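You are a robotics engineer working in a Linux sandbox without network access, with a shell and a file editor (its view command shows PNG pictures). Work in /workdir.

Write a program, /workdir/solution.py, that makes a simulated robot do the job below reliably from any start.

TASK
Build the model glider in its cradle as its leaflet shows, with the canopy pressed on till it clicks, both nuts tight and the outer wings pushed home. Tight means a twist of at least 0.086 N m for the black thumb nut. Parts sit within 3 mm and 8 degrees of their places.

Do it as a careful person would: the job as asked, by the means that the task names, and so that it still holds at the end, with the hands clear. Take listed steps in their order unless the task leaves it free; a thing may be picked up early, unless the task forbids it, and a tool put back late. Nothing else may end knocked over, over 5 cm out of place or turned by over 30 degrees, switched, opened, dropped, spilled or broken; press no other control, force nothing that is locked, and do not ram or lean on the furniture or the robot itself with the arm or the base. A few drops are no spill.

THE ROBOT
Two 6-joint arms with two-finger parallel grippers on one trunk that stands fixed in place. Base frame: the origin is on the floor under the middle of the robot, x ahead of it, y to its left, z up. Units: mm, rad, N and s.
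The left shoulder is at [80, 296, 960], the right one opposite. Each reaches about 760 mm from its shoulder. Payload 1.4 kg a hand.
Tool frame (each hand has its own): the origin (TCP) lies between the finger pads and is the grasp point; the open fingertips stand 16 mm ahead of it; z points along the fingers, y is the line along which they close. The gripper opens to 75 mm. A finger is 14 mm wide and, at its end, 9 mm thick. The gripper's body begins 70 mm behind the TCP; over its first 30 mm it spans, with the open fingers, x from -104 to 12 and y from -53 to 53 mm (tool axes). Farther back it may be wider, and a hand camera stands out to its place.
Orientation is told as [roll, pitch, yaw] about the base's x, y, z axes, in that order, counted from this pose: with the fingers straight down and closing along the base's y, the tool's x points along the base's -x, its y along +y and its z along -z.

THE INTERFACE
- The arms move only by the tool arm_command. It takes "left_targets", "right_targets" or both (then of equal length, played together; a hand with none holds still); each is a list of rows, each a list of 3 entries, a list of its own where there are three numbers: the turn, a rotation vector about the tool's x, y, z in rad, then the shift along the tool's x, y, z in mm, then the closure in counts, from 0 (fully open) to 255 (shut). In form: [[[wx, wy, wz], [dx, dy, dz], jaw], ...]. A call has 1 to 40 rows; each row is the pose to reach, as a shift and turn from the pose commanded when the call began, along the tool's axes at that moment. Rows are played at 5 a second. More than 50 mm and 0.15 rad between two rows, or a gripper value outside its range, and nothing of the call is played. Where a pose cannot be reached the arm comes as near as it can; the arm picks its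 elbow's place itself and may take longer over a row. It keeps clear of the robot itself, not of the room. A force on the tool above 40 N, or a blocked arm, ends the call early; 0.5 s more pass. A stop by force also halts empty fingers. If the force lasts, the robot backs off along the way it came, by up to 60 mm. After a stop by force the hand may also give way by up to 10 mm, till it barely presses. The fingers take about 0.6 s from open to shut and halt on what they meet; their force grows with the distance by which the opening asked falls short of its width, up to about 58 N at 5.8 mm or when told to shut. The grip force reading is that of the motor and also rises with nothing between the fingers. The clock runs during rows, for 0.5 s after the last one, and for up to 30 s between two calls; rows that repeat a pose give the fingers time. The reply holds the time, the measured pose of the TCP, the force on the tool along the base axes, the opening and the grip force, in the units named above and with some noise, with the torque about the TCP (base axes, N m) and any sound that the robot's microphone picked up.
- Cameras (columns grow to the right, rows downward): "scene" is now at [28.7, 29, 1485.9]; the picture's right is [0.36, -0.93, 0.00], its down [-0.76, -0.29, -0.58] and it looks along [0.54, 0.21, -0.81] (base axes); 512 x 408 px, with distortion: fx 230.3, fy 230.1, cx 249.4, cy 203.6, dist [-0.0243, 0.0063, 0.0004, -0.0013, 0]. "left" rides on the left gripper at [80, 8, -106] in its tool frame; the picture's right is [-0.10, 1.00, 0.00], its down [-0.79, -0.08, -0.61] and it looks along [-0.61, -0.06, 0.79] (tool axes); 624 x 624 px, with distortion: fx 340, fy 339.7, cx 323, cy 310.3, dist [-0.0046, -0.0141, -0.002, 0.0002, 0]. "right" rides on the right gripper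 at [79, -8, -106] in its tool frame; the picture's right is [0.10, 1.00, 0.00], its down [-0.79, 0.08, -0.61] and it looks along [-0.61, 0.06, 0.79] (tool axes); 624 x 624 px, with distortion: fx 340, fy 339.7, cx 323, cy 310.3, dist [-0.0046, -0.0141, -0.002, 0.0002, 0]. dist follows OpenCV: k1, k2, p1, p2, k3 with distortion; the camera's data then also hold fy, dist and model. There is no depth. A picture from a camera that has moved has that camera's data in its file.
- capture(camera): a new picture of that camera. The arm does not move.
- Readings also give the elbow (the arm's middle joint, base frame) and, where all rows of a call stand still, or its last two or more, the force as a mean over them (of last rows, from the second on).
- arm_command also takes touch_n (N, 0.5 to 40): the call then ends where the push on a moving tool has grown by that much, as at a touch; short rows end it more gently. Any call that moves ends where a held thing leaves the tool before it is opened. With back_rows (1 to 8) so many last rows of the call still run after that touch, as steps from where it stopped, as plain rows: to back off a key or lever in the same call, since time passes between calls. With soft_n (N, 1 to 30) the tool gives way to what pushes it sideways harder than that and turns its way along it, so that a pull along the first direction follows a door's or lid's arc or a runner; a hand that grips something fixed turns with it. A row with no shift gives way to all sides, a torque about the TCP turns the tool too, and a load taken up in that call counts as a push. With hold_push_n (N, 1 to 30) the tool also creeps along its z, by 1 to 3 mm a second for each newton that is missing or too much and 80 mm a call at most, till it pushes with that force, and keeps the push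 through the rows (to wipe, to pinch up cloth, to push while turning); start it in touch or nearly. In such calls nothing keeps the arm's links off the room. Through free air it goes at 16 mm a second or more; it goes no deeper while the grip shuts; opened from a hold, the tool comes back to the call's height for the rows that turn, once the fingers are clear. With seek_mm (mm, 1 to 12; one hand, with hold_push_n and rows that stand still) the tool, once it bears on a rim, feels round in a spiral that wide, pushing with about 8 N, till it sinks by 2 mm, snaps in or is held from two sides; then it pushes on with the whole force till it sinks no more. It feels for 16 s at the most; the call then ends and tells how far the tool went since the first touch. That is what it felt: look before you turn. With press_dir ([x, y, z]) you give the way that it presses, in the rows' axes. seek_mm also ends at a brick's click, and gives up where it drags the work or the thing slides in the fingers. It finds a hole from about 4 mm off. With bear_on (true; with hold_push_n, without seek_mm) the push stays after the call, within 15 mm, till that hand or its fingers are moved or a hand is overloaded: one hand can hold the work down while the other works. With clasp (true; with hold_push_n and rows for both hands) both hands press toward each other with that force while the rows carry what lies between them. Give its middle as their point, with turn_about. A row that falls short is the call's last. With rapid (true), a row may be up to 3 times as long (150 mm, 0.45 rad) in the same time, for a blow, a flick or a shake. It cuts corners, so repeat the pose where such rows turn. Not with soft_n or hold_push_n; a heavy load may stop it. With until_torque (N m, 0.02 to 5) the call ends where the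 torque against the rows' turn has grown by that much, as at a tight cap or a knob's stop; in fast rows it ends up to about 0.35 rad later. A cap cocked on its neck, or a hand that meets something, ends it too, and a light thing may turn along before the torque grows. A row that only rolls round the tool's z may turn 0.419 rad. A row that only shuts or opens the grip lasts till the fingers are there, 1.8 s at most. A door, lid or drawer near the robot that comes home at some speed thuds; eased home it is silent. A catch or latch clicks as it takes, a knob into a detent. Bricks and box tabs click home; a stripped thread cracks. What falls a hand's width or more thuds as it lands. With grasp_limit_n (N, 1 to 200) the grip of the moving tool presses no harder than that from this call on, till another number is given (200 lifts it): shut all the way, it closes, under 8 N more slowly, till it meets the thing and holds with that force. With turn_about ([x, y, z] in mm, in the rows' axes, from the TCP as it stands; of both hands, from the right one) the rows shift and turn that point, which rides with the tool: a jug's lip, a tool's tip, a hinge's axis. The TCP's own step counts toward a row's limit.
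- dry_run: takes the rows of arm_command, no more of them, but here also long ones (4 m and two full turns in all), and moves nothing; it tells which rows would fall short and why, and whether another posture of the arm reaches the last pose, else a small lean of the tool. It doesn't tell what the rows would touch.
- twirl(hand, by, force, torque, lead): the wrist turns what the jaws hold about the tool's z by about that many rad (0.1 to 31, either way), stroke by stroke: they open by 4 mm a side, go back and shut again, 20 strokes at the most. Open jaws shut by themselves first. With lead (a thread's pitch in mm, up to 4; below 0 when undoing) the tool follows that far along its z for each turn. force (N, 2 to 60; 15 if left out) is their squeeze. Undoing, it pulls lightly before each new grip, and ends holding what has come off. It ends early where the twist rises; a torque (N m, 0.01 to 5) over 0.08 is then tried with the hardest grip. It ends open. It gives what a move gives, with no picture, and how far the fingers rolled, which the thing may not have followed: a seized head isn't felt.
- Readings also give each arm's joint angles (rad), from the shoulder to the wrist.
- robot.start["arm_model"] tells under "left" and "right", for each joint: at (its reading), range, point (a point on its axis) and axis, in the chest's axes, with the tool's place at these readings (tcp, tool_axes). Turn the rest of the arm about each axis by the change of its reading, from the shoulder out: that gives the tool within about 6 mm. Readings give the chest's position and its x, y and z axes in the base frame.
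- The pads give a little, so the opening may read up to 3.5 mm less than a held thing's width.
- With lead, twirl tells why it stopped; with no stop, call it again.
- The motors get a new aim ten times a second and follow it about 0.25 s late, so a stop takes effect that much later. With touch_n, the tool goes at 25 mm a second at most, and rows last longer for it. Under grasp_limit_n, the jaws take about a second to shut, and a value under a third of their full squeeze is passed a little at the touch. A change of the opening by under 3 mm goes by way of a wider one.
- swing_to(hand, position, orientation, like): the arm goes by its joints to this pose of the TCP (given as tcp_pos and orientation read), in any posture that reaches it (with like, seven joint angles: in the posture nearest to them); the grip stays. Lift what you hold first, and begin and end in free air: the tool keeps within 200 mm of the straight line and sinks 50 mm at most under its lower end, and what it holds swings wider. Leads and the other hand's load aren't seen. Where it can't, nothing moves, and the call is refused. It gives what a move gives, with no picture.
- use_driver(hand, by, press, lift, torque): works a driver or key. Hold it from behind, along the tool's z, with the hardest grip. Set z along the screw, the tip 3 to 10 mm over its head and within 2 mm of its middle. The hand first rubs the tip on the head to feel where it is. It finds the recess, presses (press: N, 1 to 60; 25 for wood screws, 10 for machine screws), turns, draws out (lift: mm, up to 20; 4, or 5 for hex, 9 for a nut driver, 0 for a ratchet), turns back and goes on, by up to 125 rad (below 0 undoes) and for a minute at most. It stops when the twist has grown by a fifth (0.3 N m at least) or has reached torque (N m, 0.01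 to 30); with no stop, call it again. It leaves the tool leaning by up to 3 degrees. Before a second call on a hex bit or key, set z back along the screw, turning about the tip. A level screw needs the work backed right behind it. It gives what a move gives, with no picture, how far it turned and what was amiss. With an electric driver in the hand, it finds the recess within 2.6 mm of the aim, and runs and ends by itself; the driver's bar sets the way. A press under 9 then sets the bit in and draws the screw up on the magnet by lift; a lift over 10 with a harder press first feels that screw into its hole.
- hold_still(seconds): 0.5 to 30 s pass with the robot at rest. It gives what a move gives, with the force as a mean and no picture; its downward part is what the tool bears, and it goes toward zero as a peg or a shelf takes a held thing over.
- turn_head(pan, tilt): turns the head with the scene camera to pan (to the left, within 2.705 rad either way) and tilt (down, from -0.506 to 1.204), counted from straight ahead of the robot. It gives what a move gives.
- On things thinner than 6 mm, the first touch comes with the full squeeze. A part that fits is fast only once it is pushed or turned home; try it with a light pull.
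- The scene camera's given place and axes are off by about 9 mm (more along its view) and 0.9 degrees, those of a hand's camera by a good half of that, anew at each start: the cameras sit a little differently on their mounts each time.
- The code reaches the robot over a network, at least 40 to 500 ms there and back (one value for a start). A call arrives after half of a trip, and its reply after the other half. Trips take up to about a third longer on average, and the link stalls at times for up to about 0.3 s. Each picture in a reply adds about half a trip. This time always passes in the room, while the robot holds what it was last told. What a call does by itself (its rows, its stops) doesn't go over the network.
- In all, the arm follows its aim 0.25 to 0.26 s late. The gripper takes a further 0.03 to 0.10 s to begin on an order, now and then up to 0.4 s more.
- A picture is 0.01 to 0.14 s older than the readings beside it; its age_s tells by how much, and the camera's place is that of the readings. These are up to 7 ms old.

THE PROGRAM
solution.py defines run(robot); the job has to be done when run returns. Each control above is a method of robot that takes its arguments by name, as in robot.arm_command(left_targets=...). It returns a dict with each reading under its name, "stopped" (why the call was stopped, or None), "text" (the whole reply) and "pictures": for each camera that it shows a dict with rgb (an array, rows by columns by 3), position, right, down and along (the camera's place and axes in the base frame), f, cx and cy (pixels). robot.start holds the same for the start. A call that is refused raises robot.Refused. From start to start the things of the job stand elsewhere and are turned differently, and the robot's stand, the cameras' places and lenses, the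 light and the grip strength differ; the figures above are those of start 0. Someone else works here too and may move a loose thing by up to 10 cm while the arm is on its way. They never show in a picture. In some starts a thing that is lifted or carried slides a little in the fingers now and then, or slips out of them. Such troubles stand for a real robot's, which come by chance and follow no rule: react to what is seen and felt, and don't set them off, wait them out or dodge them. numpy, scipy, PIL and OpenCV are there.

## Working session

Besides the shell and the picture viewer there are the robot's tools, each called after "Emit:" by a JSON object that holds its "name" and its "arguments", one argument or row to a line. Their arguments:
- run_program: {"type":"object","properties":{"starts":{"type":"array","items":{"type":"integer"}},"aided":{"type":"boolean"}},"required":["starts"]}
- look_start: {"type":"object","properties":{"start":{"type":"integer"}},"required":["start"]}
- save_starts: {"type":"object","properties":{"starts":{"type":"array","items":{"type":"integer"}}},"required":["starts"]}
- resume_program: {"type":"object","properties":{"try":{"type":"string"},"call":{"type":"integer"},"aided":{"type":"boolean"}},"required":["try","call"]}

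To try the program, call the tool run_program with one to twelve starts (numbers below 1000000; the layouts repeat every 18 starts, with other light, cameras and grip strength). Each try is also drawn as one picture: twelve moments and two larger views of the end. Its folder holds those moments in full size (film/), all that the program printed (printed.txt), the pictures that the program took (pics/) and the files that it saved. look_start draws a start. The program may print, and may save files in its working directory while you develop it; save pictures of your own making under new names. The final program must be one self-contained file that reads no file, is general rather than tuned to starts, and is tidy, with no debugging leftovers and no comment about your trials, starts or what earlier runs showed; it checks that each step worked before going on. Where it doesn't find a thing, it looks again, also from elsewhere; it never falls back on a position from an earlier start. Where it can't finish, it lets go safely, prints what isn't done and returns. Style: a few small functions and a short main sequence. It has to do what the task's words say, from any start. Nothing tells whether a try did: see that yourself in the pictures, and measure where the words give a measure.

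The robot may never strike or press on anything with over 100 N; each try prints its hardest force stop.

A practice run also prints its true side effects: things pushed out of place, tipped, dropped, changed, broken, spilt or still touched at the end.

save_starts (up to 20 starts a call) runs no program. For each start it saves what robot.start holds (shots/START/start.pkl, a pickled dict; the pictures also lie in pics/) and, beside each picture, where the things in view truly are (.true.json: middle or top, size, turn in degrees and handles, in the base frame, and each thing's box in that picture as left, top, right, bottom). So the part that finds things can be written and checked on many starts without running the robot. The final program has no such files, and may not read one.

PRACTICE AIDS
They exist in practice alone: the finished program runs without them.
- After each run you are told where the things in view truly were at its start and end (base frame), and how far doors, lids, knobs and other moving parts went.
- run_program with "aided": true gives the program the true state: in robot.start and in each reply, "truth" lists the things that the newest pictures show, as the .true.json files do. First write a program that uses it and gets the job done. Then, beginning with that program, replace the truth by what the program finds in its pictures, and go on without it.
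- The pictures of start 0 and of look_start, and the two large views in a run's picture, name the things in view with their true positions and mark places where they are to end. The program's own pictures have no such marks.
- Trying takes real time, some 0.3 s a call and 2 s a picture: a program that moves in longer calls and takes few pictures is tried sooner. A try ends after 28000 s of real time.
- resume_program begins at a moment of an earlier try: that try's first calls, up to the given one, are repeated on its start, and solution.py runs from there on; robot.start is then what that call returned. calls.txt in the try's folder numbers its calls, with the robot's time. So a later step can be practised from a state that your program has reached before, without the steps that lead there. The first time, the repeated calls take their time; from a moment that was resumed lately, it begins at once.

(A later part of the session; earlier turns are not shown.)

View /tmp/m1.png

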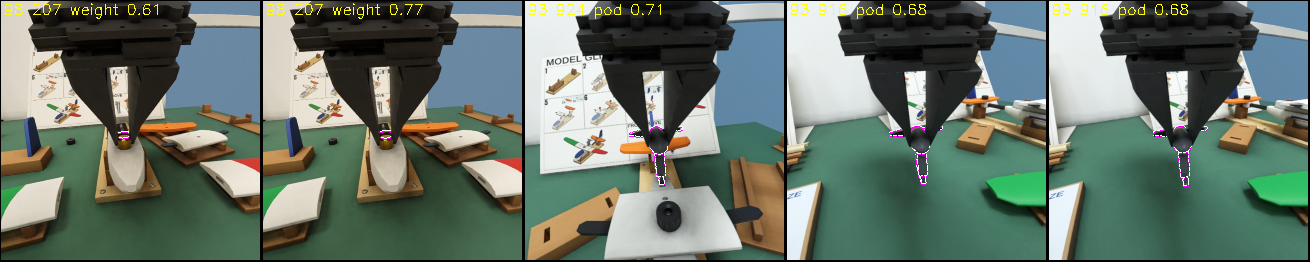

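```bash
cd /workdir; wc -l src/*.py
```

```text
   18 src/00_head.py
  152 src/10_geometry.py
  166 src/20_models.py
  225 src/30_vision.py
  226 src/40_arm.py
  132 src/45_parts.py
  207 src/50_bench.py
  166 src/55_plan.py
  414 src/60_skills.py
  114 src/70_main.py
 1820 total
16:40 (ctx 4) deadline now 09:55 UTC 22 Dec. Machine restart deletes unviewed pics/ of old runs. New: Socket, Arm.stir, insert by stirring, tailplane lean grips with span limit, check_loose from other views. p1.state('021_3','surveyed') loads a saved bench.
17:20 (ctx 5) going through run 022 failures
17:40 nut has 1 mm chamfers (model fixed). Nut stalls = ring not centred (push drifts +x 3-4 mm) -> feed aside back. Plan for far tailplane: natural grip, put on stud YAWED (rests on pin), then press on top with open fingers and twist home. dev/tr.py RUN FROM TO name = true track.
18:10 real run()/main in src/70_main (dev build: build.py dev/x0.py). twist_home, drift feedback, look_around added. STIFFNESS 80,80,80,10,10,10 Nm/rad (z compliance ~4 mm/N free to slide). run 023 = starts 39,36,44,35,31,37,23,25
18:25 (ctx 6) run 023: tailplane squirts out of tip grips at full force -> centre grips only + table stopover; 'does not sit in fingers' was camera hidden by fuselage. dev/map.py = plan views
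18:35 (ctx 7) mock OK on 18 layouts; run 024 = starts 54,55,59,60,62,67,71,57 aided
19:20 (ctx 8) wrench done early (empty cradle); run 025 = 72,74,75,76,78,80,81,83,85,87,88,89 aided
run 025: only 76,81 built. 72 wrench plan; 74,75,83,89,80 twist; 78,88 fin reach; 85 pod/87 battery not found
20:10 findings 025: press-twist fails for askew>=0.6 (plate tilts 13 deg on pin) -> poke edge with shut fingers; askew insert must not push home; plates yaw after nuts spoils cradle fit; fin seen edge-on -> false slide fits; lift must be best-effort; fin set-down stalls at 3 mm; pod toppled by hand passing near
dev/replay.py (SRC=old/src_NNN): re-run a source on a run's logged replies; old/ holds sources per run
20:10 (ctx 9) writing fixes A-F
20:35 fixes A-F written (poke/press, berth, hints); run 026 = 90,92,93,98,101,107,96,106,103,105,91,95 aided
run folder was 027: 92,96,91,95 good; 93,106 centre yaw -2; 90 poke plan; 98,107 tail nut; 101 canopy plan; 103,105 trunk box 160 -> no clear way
```

```bash
cd /workdir; cat src/00_head.py src/40_arm.py
```

```text
"""Builds the model glider in its cradle, in the order of its leaflet. Units: mm, rad, N."""
import re
from collections import namedtuple
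from contextlib import suppress
from copy import copy
from itertools import pairwise, product

import cv2
import numpy as np
from numpy.lib.stride_tricks import sliding_window_view
from numpy.linalg import norm
from scipy.ndimage import maximum_filter1d
from scipy.optimize import least_squares
from scipy.spatial import ConvexHull
from scipy.spatial.transform import Rotation

TABLE = 740.0
WORKSPACE = (160, 740), (-520, 620)
# ---------------------------------------------------------------- arms

DOWN = np.diag([-1.0, 1, -1])
LINKS, ELBOW_BEND, WRIST_TO_TCP = np.array([264, np.hypot(245, 60), 74]), np.arctan2(60, 245), np.array([44, 0, 166.35])
LOWEST, HIGHEST = np.array([-2.5, -1.5, 0.4, -1.536, -1.536, -2.059]), np.array([2.5, 2.059, 3.05, 1.536, 1.536, 2.059])
# What the readings miss: the shoulder's shift, the joints' offsets, their flex and play under load, and the tool's seat.
ERROR_SPREAD = np.r_[20, 20, 5, 0.05, 0.012, 0.012, 0.03, 0.03, 0.03, 0.002, 0.002, 0.005, 0.005, [0.002] * 4, spread(0.7, 0.4)]
FRICTION = np.array([3, 8, 6, 6, 4, 3]) / 1000  # by this much each moving joint trails its command
STIFFNESS = np.array([80, 80, 80, 10, 10, 10]) * 1000  # N mm per rad
USUAL_ERRORS = np.r_[np.zeros(9), 0.001, 0.001, 0.005, 0.002, [0.002] * 4, np.zeros(6)]


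class Trouble(Exception):
    """A step has not gone as it should."""


class OutOfReach(Trouble):
    """A move would take a joint past its limit."""


def link_ends(joints):
    """Radius and height of the elbow, of the forearm's end and of the wrist, from the shoulder."""
    slopes = np.cumsum(joints[1:4]) - (0, ELBOW_BEND, 0)
    return 20 + np.cumsum(LINKS * np.sin(slopes)), np.cumsum(LINKS * np.cos(slopes))


def forward(joints):
    radius, height = link_ends(joints)
    turn = rz(joints[0]) @ ry(joints[1:4].sum() - np.pi) @ rx(joints[4]) @ rz(joints[5]) @ DOWN
    return pose(rz(joints[0]) @ (radius[2], 0, height[2]) + turn @ WRIST_TO_TCP, turn)


def inverse(tool):
    """The joints for a pose of the tool, or for an array of poses. Out of reach, the elbow comes out beyond its limit."""
    turn = tool[..., :3, :3] @ DOWN
    x, y, z = np.moveaxis(tool[..., :3, 3] - tool[..., :3, :3] @ WRIST_TO_TCP, -1, 0)
    azimuth = np.arctan2(y, x)
    cos, sin = np.cos(azimuth)[..., None], np.sin(azimuth)[..., None]
    outward, sideways = cos * turn[..., 0, :] + sin * turn[..., 1, :], cos * turn[..., 1, :] - sin * turn[..., 0, :]
    slope = np.pi + np.arctan2(outward[..., 2], turn[..., 2, 2])
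    radius, height = np.hypot(x, y) - 20 - LINKS[2] * np.sin(slope), z - LINKS[2] * np.cos(slope)
    stretch = (radius ** 2 + height ** 2 - LINKS[0] ** 2 - LINKS[1] ** 2) / (2 * LINKS[0] * LINKS[1])
    bend = np.arccos(stretch.clip(-1, 1))
    shoulder = np.arctan2(radius, height) - np.arctan2(LINKS[1] * np.sin(bend), LINKS[0] + LINKS[1] * np.cos(bend))
    elbow, lean, roll = bend + ELBOW_BEND, -np.arcsin(sideways[..., 2].clip(-1, 1)), np.arctan2(sideways[..., 0], sideways[..., 1])
    return np.stack([azimuth, shoulder, elbow, slope - shoulder - elbow, lean, roll], -1)


def leeway(joints):
    return np.minimum(joints - LOWEST, HIGHEST - joints).min(-1)


def deflection(joints, errors):
    """How far the links stand from the joints' readings."""
    (elbow, forearm, wrist), slope = link_ends(joints)[0], joints[1:4].sum()
    hand = wrist + 66 * np.sin(slope) * np.cos(joints[4])
    load = 0.01 * np.array([1.2 * elbow + forearm + 1.2 * hand, forearm + 1.2 * hand - 2.2 * elbow,
                            1.2 * (hand - forearm), 55 * np.sin(joints[4]) * np.cos(slope)])
    return errors[3:9] + np.r_[0, errors[9:13] * load + errors[13:17] * np.tanh(load / 0.05), 0]


def separation(one, other, lever=100):
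    """The distance between two poses in mm, a turn counted at the end of a lever."""
    return norm(to_step(inv(one) @ other) * (1, 1, 1, lever, lever, lever))


def steps_between(start, end, stride):
    """Evenly spaced joints from start to end, near enough to each other for rows."""
    steps = (to_step(inv(forward(a)) @ forward(b)) for a, b in pairwise(np.linspace(start, end, 5)))
    sweep = 4 * max(max(norm(step[:3]), 333 * norm(step[3:])) for step in steps)
    return list(np.linspace(start, end, int(sweep / stride) + 2)[1:])


class Arm(Thing):
    """An arm with its hand and camera. Its pose is that of the fingers, corrected for what the readings miss."""

    def __init__(self, robot, name, side):
        super().__init__(name, hand_shape())
        self.robot, self.side, self.shoulder = robot, side, pose((60, 300 * side, 960))
        self.errors, self.sightings, self.jaw, self.load, self.clicked = USUAL_ERRORS.copy(), [], 0, None, False
        self.fingers = {side: Thing('finger', finger_shape(side), parent=self) for side in (1, -1)}
        self.take(robot.start)
        self.aim, self.picture = self.joints, None
        self.mount = self.rated_mount = inv(self.shoulder @ forward(self.joints)) @ camera_pose(robot.start['pictures'][name])

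    def tool(self, joints, errors=None):
        errors = self.errors if errors is None else errors
        return pose(errors[:3]) @ self.shoulder @ forward(joints + deflection(joints, errors)) @ from_step(errors[17:])

    def solve_roughly(self, tools):
        return inverse(inv(pose(self.errors[:3]) @ self.shoulder) @ tools @ from_step(-self.errors[17:])) - self.errors[3:9]

    def solve(self, tool):
        """The joints' readings at which the fingers truly have this pose."""
        rough = self.solve_roughly(tool)
        return rough + self.errors[3:9] - deflection(rough, self.errors)

    def take(self, reply):
        turn = Rotation.from_euler('xyz', reply[self.name + '_orientation']).as_matrix() @ DOWN
        self.read(pose(reply[self.name + '_tcp_pos'], turn))
        self.width = reply[self.name + '_width']
        for sound in re.findall('snap|click|pop', ' '.join(re.findall('heard:.*', reply['text']))):
            self.clicked = sound != 'pop'
        self.force, self.torque = np.array(reply[self.name + '_wrist_force']), np.array(reply[self.name + '_ft_torque'])  #dev
        for side, finger in self.fingers.items():
            finger.place = pose((0, side * self.width / 2, 0))
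        return reply

    def order(self, control, **arguments):
        try:
            return self.take(control(**arguments))
        except self.robot.Refused as refusal:
            raise Trouble(f'the {self.name} arm refused a move: {refusal}') from refusal

    def read(self, reading):
        self.joints = inverse(inv(self.shoulder) @ reading)
        self.place = self.tool(self.joints)

    def look(self):
        shot = self.robot.capture(camera=self.name)['pictures'][self.name]
        self.read(camera_pose(shot) @ inv(self.rated_mount))
        picture = Picture(shot, self.pose @ self.mount)
        picture.shot, picture.joints = shot, self.joints
        picture.cover([self, *self.fingers.values()])
        self.picture = picture
        return picture

    def find_fingers(self, shots):
        """Finds how the camera sits on the hand, from pictures of the open fingers."""
        pictures = [Picture(shot, self.mount) for shot in shots]
        one = Thing('finger', self.fingers[1].shape, self.fingers[1].place)
        other = Thing('finger', self.fingers[-1].shape, inv(one.place) @ self.fingers[-1].place, one)
        for shift in (5, 1):
            fit(pictures, one, spread(shift, 0.4), [one, other], self.mount)
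        self.mount = self.fingers[1].place @ inv(one.pose) @ self.mount

    def calibrate(self, landmark):
        """Finds the errors that best explain where the camera has seen a fixed landmark."""
        def misses(scaled):
            errors = USUAL_ERRORS + scaled * ERROR_SPREAD
            seen = [to_step(inv(landmark) @ self.tool(joints, errors) @ self.mount @ sighting) for joints, sighting in self.sightings]
            return np.r_[(np.array(seen) / spread(0.5, 0.15)).ravel(), scaled]
        scaled = least_squares(misses, (self.errors - USUAL_ERRORS) / ERROR_SPREAD, max_nfev=8).x
        self.errors = USUAL_ERRORS + scaled * ERROR_SPREAD
        self.place = self.tool(self.joints)

    def play(self, path, stride=40, **options):
        """Commands the joints through the path, and keeps track of where the command ends. False if a twist ended it."""
        if leeway(np.array(path)).min() < min(leeway(self.aim), 0):
            raise OutOfReach(f'the {self.name} arm cannot reach that far')
        path = [joints for start, end in pairwise([self.aim, *path]) for joints in steps_between(start, end, stride)]
        for first in range(0, len(path), 40):
            part, origin = path[first:first + 40], inv(forward(self.aim))
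            rows = [[step[3:].tolist(), step[:3].tolist(), self.jaw] for step in (to_step(origin @ forward(joints)) for joints in part)]
            reply = self.order(self.robot.arm_command, **{self.name + '_targets': rows}, rapid=stride > 45, **options)
            short = 'as far as the arm can' in reply['text']
            self.aim = self.joints if short or reply['stopped'] else part[-1]
            if short:
                self.renew_aim()
            if 'torque grew' in (reply['stopped'] or ''):
                return False
            if 'left the tool' in (reply['stopped'] or ''):
                self.lose_load()
            if short or reply['stopped']:
                raise Trouble(f'the {self.name} arm was stopped: {reply["stopped"] or "out of reach"}')
        return True

    def lose_load(self):
        if self.load:
            self.load.forget()
        self.load = None

    def follow(self, corners):
        """Moves through these joints' readings, in free air."""
        lag = FRICTION * np.tanh(np.diff([self.joints, *corners], axis=0) / 0.015)
        self.play(np.clip(np.array(corners) + lag, LOWEST + 0.005, HIGHEST - 0.005))
        if abs(self.aim - self.joints).max() > 0.06:
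            say('DIVERGED', fmt((self.aim - self.joints) * 1000, 0), loud=True)  #dev
            self.renew_aim()

    def line_to(self, goal, stride=15):
        """Moves the fingers straight to the goal."""
        step, lag = to_step(inv(self.pose) @ goal), self.aim - self.joints
        shares = np.linspace(0, 1, int(separation(self.pose, goal, 330) / stride) + 2)[1:]
        path = np.array([self.solve(self.pose @ from_step(share * step)) for share in shares])
        kept = np.exp(-abs(path - self.joints) / 0.015)
        self.play(path + kept * lag + (1 - kept) * FRICTION * np.sign(path - self.joints))

    def poise(self, goal, way, within, tries=5):
        """Comes up to the goal along the way. Each move ends a little off by chance, so it is made anew till the readings agree."""
        end = self.solve(goal)
        back = self.solve(pose(-7 * way) @ goal) - end
        aim = end - FRICTION * np.tanh(back / 0.005)
        for _ in range(tries):
            self.play([aim + back, aim + back / 2, aim], 15)
            miss = (self.pose - goal)[:3, 3]
            note('poise', self, goal)  #dev
            if miss @ way < -7:
                raise Trouble(f'something is in the way of the {self.name} hand')
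            if norm(np.cross(miss, way)) < within and abs(miss @ way) < 2 * within:
                break
            aim += np.clip(0.7 * (end - self.joints), -0.02, 0.02)

    def glide(self, tools, stride=40, force=(0, 0, 0), **options):
        """Takes the fingers through these poses, bearing with the force on what is there. False if a twist ended it."""
        levers = np.array([(forward(self.joints + 1e-4 * step) - forward(self.joints))[:3, 3] for step in np.eye(6)]) / 1e-4
        path = [self.solve(tool) + levers @ force / STIFFNESS for tool in tools]
        path = [joints for joints in path[:-1] if leeway(joints) > 0.01] + path[-1:]
        return self.play(path + FRICTION * np.tanh(np.diff([self.joints, *path], axis=0) / 0.001), stride, **options)

    def stir(self, centre, axes, force=(0, 0, 0)):
        """Goes twice round an ellipse with these half-axes, and back to its centre."""
        count = np.arange(1, 22)
        shifts = np.minimum(1, np.minimum(count, 21 - count) / 3)[:, None] * np.c_[np.cos(0.6 * count), np.sin(0.6 * count)] @ axes
        self.glide([pose(shift) @ centre for shift in shifts], force=force)

    def open_to(self, width):
        self.jaw = int(np.clip(round(255 * (1 - width / 75)), 0, 255))
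        self.play([self.aim])

    def renew_aim(self):
        """Sets the command outright, which rows only ever change by steps."""
        self.aim = self.joints + np.clip(self.aim - self.joints, -0.015, 0.015)
        tool = self.shoulder @ forward(self.aim)
        turn = Rotation.from_matrix(tool[:3, :3] @ DOWN).as_euler('xyz')
        self.order(self.robot.swing_to, hand=self.name, position=tool[:3, 3].tolist(), orientation=turn.tolist())
```

```bash
cd /workdir; cat src/45_parts.py src/50_bench.py
```

```text
# ---------------------------------------------------------------- the parts, how to hold them and where they go

Grip = namedtuple('Grip', 'tool width cost')
ACROSS, ALONG, AROUND = np.radians([0, 180]), np.radians([90, 270]), np.radians(np.arange(0, 360, 15))
LIFT = np.outer((0, 15, 50), UP)
DIHEDRAL, THREAD, PIN, TAIL_HOLE = 0.12, 5.5, 6.3, pose((-7.2, 0, 0))


def fingertips_at(x, y, floor, yaw, tilt):
    """The tool's pose with the pads about x and y and the fingertips down to the floor. The tilt is about the line of closing."""
    height = floor + 5 * np.cos(tilt) + 6 * abs(np.sin(tilt))
    return pose((x, y, height), rz(yaw) @ ry(-tilt) @ DOWN) @ pose((0, 0, -11))


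def grips(shape, spots, yaws):
    """Ways to hold a shape, at spots of (x, y, floor, cost)."""
    found, surface = [], np.vstack([shape.points, shape.skin])
    for (*spot, cost), yaw, tilt in product(spots, yaws, np.radians(range(-45, 66, 5))):
        tool = fingertips_at(*spot, yaw, tilt)
        side, across, depth = apply(inv(tool), surface).T
        between = (side < 6) & (side > 0.87 * depth - 20.5) & (abs(depth) < 16)
        held, on_pads = across[between], across[between & (side > -6)]
        if np.ptp(held) < np.ptp(on_pads) + 4:
            found.append(Grip(tool @ pose((0, (held.min() + held.max()) / 2, 0)), np.ptp(held), cost + tilt ** 2))
    return found


def swivel(angle):
    """A turn of the tailplane about the hole for its stud."""
    return TAIL_HOLE @ pose(turn=rz(angle)) @ inv(TAIL_HOLE)


class Socket(namedtuple('Socket', 'body seat depth way push')):
    """Where a part goes: its pose on the body, how deep it goes in along which of its own axes, and how far the hand pushes on."""

    @property
    def pose(self):
        return self.body.pose @ self.seat

    @property
    def inward(self):
        return self.pose[:3, :3] @ self.way

    def tool(self, arm, before, aside=0):
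        """The tool's pose that holds the load so far before the seat. At the end of the arm's reach the load leans a little."""
        place = self.pose[:3, 3] - before * self.inward + aside
        tools = np.array([pose(place, ry(-lean) @ self.pose[:3, :3]) for lean in np.radians(range(8))]) @ inv(arm.load.place)
        return tools[np.minimum(leeway(arm.solve_roughly(pose((4, 0, 0)) @ tools)), 0.04).argmax()]


class Part(Thing):
    """A part of the glider. Its seat is its place on the body that takes it; it goes in by its depth, along its way.
    It goes in just as well with any of its turns about the vertical, and at a pinch askew, to be twisted home later.
    It rests on its holder, if it has one, at that height."""

    def __init__(self, name, shape, body, seat, depth, spots, yaws=ACROSS,
                 turns=(0,), askew=(), holder=None, height=0, way=(0, 0, -1), push=6, dullness=1, roll=2, hole=None, clamps=None):
        super().__init__(name, shape)
        self.grips = grips(shape, spots, yaws)
        self.turns = np.array([pose(turn=rz(turn)) for turn in turns])
        self.seatings = np.array([*self.turns, *(raised(swivel(angle), PIN) for angle in askew)])
        self.body, self.seat, self.depth, self.way, self.hole, self.clamps = body, seat, depth, np.array(way, float), hole, clamps
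        self.holder, self.upright = holder and Thing(name + "'s holder", holder), pose((0, 0, TABLE + height))
        self.rest, self.origin, self.hints, self.push, self.dullness, self.roll = self.upright, None, [], push, dullness, roll

    @property
    def lying(self):
        """Its pose, with the height and slant that its way of resting gives it."""
        shift = self.pose @ inv(self.rest)
        level = pose(turn=rz(heading(shift))) @ self.rest
        return pose((self.middle - apply(level, self.shape.middle)) * (1, 1, 0)) @ level

    @property
    def berth(self):
        return 4 * (self.name == 'pod' and self.parent is None)

    @property
    def on_holder(self):
        return self.holder is not None and self.rest is self.upright

    def forget(self):
        self.parent = self.place = None

    @property
    def goal(self):
        return (self.body.goal if self.body.parent is None and isinstance(self.body, Part) else self.body.pose) @ self.seat

    @property
    def entry(self):
        """Shifts from the goal that the hand passes through."""
        mouth = self.goal[:3, :3] @ self.way * -(self.depth + 12)
        return [*LIFT[:2], mouth, mouth + (0, 0, 25)]


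def glider_parts(cradle):
    """The parts in the order of the leaflet."""
    def by_chord(rear, spans, shallow):
        spots = [(rear, y, floor, abs(y) / 40 + cost) for y, (floor, cost) in product(spans, ((-3, 0), (0.9, shallow)))]
        return dict(spots=spots, yaws=ALONG, height=18, push=4.5)

    def nut(name, plate, x, z):
        return Part(name, nut_shape(), fuselage, pose((x, 0, z + THREAD)), 3.5, [(0, 0, 2.5, 0)], AROUND, turns=AROUND, push=3.5, hole=pose(), clamps=plate)

    def wing(colour, side):
        rails = [box(-30, 30, side * y0, side * y1, -18, top) for y0, y1, top in ((13, 133, -12), (19, 27, 0), (119, 127, 0))]
        spots = [(28, side * y, floor, cost) for y, floor, cost in ((10, -3, 0), (38, -3, 0.5), (60, -3, 1), (38, 0.5, 1.5))]
        return Part(colour + ' wing', wing_shape(colour, side), centre, pose((0, side * 45.6, -0.3), rx(side * DIHEDRAL)), 25, spots, ALONG,
                    holder=Shape([('', rail) for rail in rails]), height=18, way=(0, -side, 0), push=9)

    fuselage = Part('fuselage', fuselage_shape(), cradle, pose((4.6, 0, 29.8)), 9.5, [(20, 0, 13, 0), (-5, 0, 13, 0.5), (-25, 0, 13, 1)],
                    holder=trestle_shape(), height=16)
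    centre = Part('wing centre', centre_shape(), fuselage, pose((29.5, 0, 45.7)), 17.5,
                  holder=rack_shape(-41, 130, 50, 30), **by_chord(28, (20, -20, 40, -40), 2))
    parts = [fuselage,
             Part('battery', battery_shape(), fuselage, pose((-34.65, 0, 15.7)), 14, [(0, 0, 16.5, 0)], turns=ACROSS),
             Part('weight', weight_shape(), fuselage, pose((-68.6, 0, 16.2)), 13.5, [(0, 0, 16.5, 0)], AROUND, turns=AROUND),
             Part('canopy', canopy_shape(), fuselage, pose((-50, 0, 29.8)), 11, [(8, 0, 2.5, 0)], push=10),
             Part('tailplane', tailplane_shape(), fuselage, pose((182.25, 0, 31.5)), 13.5, holder=rack_shape(-128, 43, 50, 30),
                  hole=TAIL_HOLE, askew=np.outer((0.35, 0.6, 0.85, 1.1), (1, -1)).flat, **by_chord(21, (0, 7, -7), 0.6)),
             centre, nut('wing nut', 'wing centre', 19.3, 55.7), nut('tail nut', 'tailplane', 175.05, 37.3),
             Part('fin', fin_shape(), fuselage, pose((216.9, 0, 31.5)), 11, [(8, 0, 22, 0), (13, 0, 35, 0.2), (3, 0, 22, 0.5), (7, 0, 35, 0.6), (11, 0, 42, 0.9)], holder=stand_shape(), height=20),
             Part('pod', pod_shape(), fuselage, pose((74.1, 0, 33.7)), 12, [(-1, 0, 42, 0)], dullness=1.25, roll=7),
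             wing('green', 1), wing('red', -1)]
    return {part.name: part for part in parts}


def fixtures(cradle):
    """What the hands keep clear of besides the parts: the leaflet, the other kits on the table, and the robot's trunk."""
    blocks = {'leaflet': apply(pose((227, 0, 0), ry(0.64)), box(0, 60, -135, 255, 0, 340)), 'building board': box(-125, 90, 415, 800, 0, 20),
              'other kits': box(-130, 300, 465, 800, 0, 55)}
    found = [Thing(name, Shape([('white', block)]), cradle.pose) for name, block in blocks.items()]
    return [*found, Thing('trunk', Shape([('black', box(-200, 160, -380, 380, 600, 1060))]), pose())]
# ---------------------------------------------------------------- the bench: what is where, and ways between

SURE, LIKELY = 0.95, 0.72  # what a find must be worth to end a search, and to count at all
SIGHT = np.array([-0.22, 0, 0.975])


def gaps(bodies, obstacles, most):
    """How near shapes at poses come to the table and to each obstacle."""
    found = np.full(1 + len(obstacles), float(most))
    for shape, where in bodies:
        found[0] = min(found[0], apply(where, shape.corners)[:, 2].min() - TABLE)
        for k, thing in enumerate(obstacles, 1):
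            between, far = inv(thing.pose) @ where, most + thing.berth
            if thing.shape.gap(apply(between, shape.middle)[None], shape.radius + far) < shape.radius + far:
                gap = min(thing.shape.gap(apply(between, shape.probes), far), shape.gap(apply(inv(between), thing.shape.probes), far))
                found[k] = min(found[k], gap - thing.berth)
    return found


def hand_at(arm, tool, width):
    return [(arm.shape, tool)] + [(finger.shape, tool @ pose((0, side * width / 2, 0))) for side, finger in arm.fingers.items()]


def is_hidden(point, camera, obstacles):
    return any(thing.shape.hides(apply(inv(thing.pose), [point]), apply(inv(thing.pose), camera[:3, 3]), 2)[0] for thing in obstacles)


class Bench:
    """The robot's arms and all that is known to be on the table."""

    def __init__(self, robot):
        self.robot = robot
        self.arms = [Arm(robot, 'left', 1), Arm(robot, 'right', -1)]
        self.cradle = Thing('cradle', cradle_shape())
        self.parts, self.fixtures, self.stand_place = glider_parts(self.cradle), [], None

    @property
    def things(self):
        holders = [part.holder for part in self.parts.values() if part.holder]
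        return [thing for thing in (self.cradle, *self.parts.values(), *holders) if thing.place is not None]

    def nearest_arm(self, point):
        return min(self.arms, key=lambda arm: norm(arm.pose[:3, 3] - point))

    def obstacles(self, *ignored):
        return [thing for thing in self.things if not any(thing.rides_on(other) for other in ignored)] + self.fixtures

    def clearance(self, arm, joints):
        tool = arm.tool(joints)
        load = [(arm.load.shape, tool @ arm.load.place)] if arm.load else []
        return gaps(hand_at(arm, tool, arm.width) + load, self.obstacles(arm), 25).min()

    def travel(self, arm, end):
        """Takes the arm to these joints by the lowest clear way, with the other arm out of it."""
        for other in self.arms:
            if other is not arm and abs(other.joints - self.parking(other)).max() > 0.1 and not other.load:
                self.travel_alone(other, self.parking(other))
        self.travel_alone(arm, end)

    def travel_alone(self, arm, end):
        if leeway(end) < 0:
            raise OutOfReach(f'the {arm.name} arm cannot reach that far')
        wanted, ways = min(self.clearance(arm, arm.joints), self.clearance(arm, end)) - 2, []
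        for lift in [*np.outer((0, 0.08, 0.16, 0.28, 0.45), (0, 1, 0, 0, 0, 0)), *np.outer((0.15, 0.3, 0.5), (0, 1, -0.9, 0, 0, 0))]:
            corners = [arm.joints - lift, end - lift, end] if lift.any() else [end]
            path = [joints for start, stop in pairwise([arm.joints, *corners]) for joints in steps_between(start, stop, 25)]
            ways.append((min(self.clearance(arm, joints) for joints in path), corners))
            if ways[-1][0] >= wanted:
                break
        clear, corners = max(ways, key=lambda way: way[0])
        if clear < min(wanted, 4):
            raise Trouble(f'no clear way for the {arm.name} arm')
        arm.follow(corners)

    @staticmethod
    def parking(arm):
        return np.array([arm.side * 0.9, 0.0, 1.6, 1.3, 0, 0])

    def views(self, arm, point, distance):
        """Joints at which the camera has the point in the open part of its picture, the plainest views first."""
        azimuth, found = np.arctan2(*(point - arm.shoulder[:3, 3])[1::-1]), []
        for turn, lean, tilt in product(np.radians([0, 40, -40, 80, -80]), np.radians([0, 20, -20, 40, -40]), np.radians(np.arange(-15, 61, 15))):
            tool = pose(point, rz(azimuth + turn) @ rx(lean) @ ry(-tilt) @ DOWN) @ pose(-arm.mount[:3, 3] - distance * SIGHT)
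            joints = arm.solve(tool)
            if leeway(joints) > 0.15 and tool[2, 3] > TABLE + 130 and self.clearance(arm, joints) >= 25:
                found.append((tilt ** 2 + lean ** 2 + 0.2 * turn ** 2, joints))
        return [joints for _, joints in sorted(found, key=lambda view: view[0])]

    def look_around(self, arm, point, blockers, count):
        """Takes a picture from where the arm is, and then, one by one, so many from other places. Yields whether the arm has moved."""
        arm.look()
        yield False
        views = [view for view in self.views(arm, point, 250) if not is_hidden(point, arm.tool(view) @ arm.mount, blockers)]
        for view in views[::max(1, min(4, len(views) // count))][:count]:
            self.travel(arm, view)
            arm.look()
            yield True

    def search(self, picture, thing, rest, sigma, rider=None):
        """Looks for the thing, with what may come with it, all over a picture. Returns what the best find is worth, and its pose."""
        def find(guess):
            trial = Thing(thing.name, thing.shape, guess)
            riders = [Thing('rider', *rider, trial)] if rider else []
            for scale in (1, 0.5):
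                support = fit([picture], trial, sigma * scale, [trial, *riders, *others], pose(trial.middle, rz(heading(guess @ inv(rest)))))
            shown = picture.shows(apply(trial.pose, thing.shape.skin), others).mean()
            apart = all(other.shape.gap(apply(inv(other.pose), trial.middle[None]), 3) > 2 for other in others + self.fixtures if 'holder' not in other.name)
            return apart * (support + colour_scores(picture, thing.shape, trial.pose[None])[0] / 2) * min(1, 0.35 + shown) * (shown > 0.45), trial.pose

        others = [other for other in self.things if not other.rides_on(thing) and other is not getattr(thing, 'holder', None)]
        worth, where = max([(0, None), *map(find, guesses(picture, thing.shape, rest, others))], key=lambda found: found[0])
        if worth < 0.45:
            return worth, where
        middle, turns = pose(apply(where, thing.shape.middle)), (np.pi,) if worth > SURE else (np.pi, 0.5, -0.5, 1.1, -1.1, 2.6, -2.6)
        return max([(worth, where), *(find(middle @ pose(turn=rz(turn)) @ inv(middle) @ where) for turn in turns)], key=lambda found: found[0])

    def find_cradle(self):
        shot = self.robot.start['pictures']['scene']
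        for pan in (0, 0.4, -0.4, None):
            worth, where = self.search(Picture(shot, camera_pose(shot)), self.cradle, pose((0, 0, TABLE)), spread((6, 6, 1), (0.5, 0.5, 3)))
            if worth > 0.9:
                self.cradle.place = self.cradle.anchor = pose((*where[:2, 3], TABLE), rz(heading(where)))
                self.fixtures = fixtures(self.cradle)
                return
            if pan is None:
                raise Trouble('the cradle was not found')
            for arm in self.arms:
                self.travel_alone(arm, self.parking(arm))
            self.robot.turn_head(pan=pan, tilt=1.0)
            shot = self.robot.capture(camera='scene')['pictures']['scene']

    def sight_cradle(self, picture, unsure):
        """Where a picture shows the cradle, and how sure that is."""
        home, finds = self.cradle.anchor, [(0, None)]
        for guess in [home, *(guesses(picture, self.cradle.shape, pose((0, 0, TABLE)), [], 3) if unsure > 0.2 else [])]:
            trial = Thing('cradle', self.cradle.shape, guess)
            for sigma in (spread(3 + 9 * unsure, 0.5 + 2 * unsure), spread(2 + 4 * unsure, 0.7 + unsure), spread(2, 0.7)):
                support = fit([picture], trial, sigma, [trial])
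            if separation(trial.pose, home, 250) < 25 + 70 * unsure:
                finds.append((support, trial.pose))
        return max(finds, key=lambda find: find[0])

    def calibrate(self, arm):
        """Looks at the cradle from very different postures, to learn how far the arm's readings are off."""
        shots = [self.robot.start['pictures'][arm.name]]
        arm.find_fingers(shots)
        views = self.views(arm, apply(self.cradle.pose, (60, 0, 10)), 310)
        visited = [views[0]]
        while len(arm.sightings) < 6:
            if len(visited) > 14:
                raise Trouble(f'the {arm.name} camera does not make out the cradle')
            self.travel(arm, visited[-1])
            picture = arm.look()
            shots.append(picture.shot)
            support, where = self.sight_cradle(picture, 0.5 ** len(arm.sightings))
            if support: show(self, Thing('cradle', self.cradle.shape, where), [picture], self.cradle.anchor, support)  #dev
            if support > 0.62:
                arm.sightings.append((picture.joints, inv(picture.camera) @ where))
                arm.calibrate(self.cradle.anchor)
            visited.append(max(views, key=lambda view: min(norm((view - old) * (1, 1, 1, 1, 1.5, 0.6)) for old in visited)))
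        arm.find_fingers(shots)
        arm.calibrate(self.cradle.anchor)

    def spot(self, picture, part, least):
        """Looks for a loose part all over a picture, and notes where it is, if the find is worth more than the least. Returns that worth, or else 0."""
        finds = []
        for in_holder in [pose(), pose(-np.array(SPARE_SLOT))] if part.name == 'fin' else [pose()]:
            rider = part.holder and (part.holder.shape, in_holder)
            finds.append((*self.search(picture, part, part.upright, spread((4, 4, 1), (0.3, 0.3, 5)), rider), in_holder))
        worth, where, in_holder = max(finds, key=lambda find: find[0])
        if worth > 0.6: show(self, Thing(part.name, part.shape, where), [picture], where, worth)  #dev
        if worth * part.dullness > 0.55:
            part.hints.append((worth, where[:3, 3]))
        worth = worth and worth * part.dullness * np.interp(norm(where[:3, 3] - picture.eye), (400, 550), (1, 0.7))
        if worth <= least:
            return 0
        part.rest, part.place = part.upright, where
        if part.holder and (part.origin is None or part.name == 'fin'):
            part.holder.place = where @ in_holder
        return worth

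    def survey(self, parts):
        """Looks over the table, from one place after another, and closer wherever a part may have shown, until all are found for sure or all has been seen twice."""
        def look_at(point, distance, choice):
            for arm in sorted(self.arms, key=lambda arm: -arm.side * point[1]):
                for view in self.views(arm, point, distance)[choice:choice + 1]:
                    self.travel(arm, view)
                    picture = arm.look()
                    best.update({part: self.spot(picture, part, best[part]) or best[part] for part in parts if best[part] < SURE})
                    return

        best = dict.fromkeys(parts, LIKELY)
        for part in parts:
            part.forget()
            part.hints = []
        spots = [(80, -170), (80, 140), (60, 330), (60, -300), (190, 280), (0, 0), (190, -200), (-50, 230), (-50, -180), (-100, 340)]
        for choice in (0, 4):
            for point in apply(self.cradle.pose, [(x, y, 0) for x, y in spots]):
                if min(best.values()) < 0.85:
                    look_at(point, 330, choice)
            for part, rank in product(parts, range(3)):
                if best[part] < SURE and part.hints:
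                    part.hints.sort(key=lambda hint: hint[0])
                    look_at(part.hints.pop()[1], 250, choice + 3 * rank)
        say('SURVEY', ' '.join('%s %.2f' % (part.name[:6], best[part]) for part in parts if best[part] < 1.1), loud=True)  #dev
        if any(part.place is None for part in parts):
            raise Trouble(' and '.join(f'the {part.name}' for part in parts if part.place is None) + ' could not be found')
```

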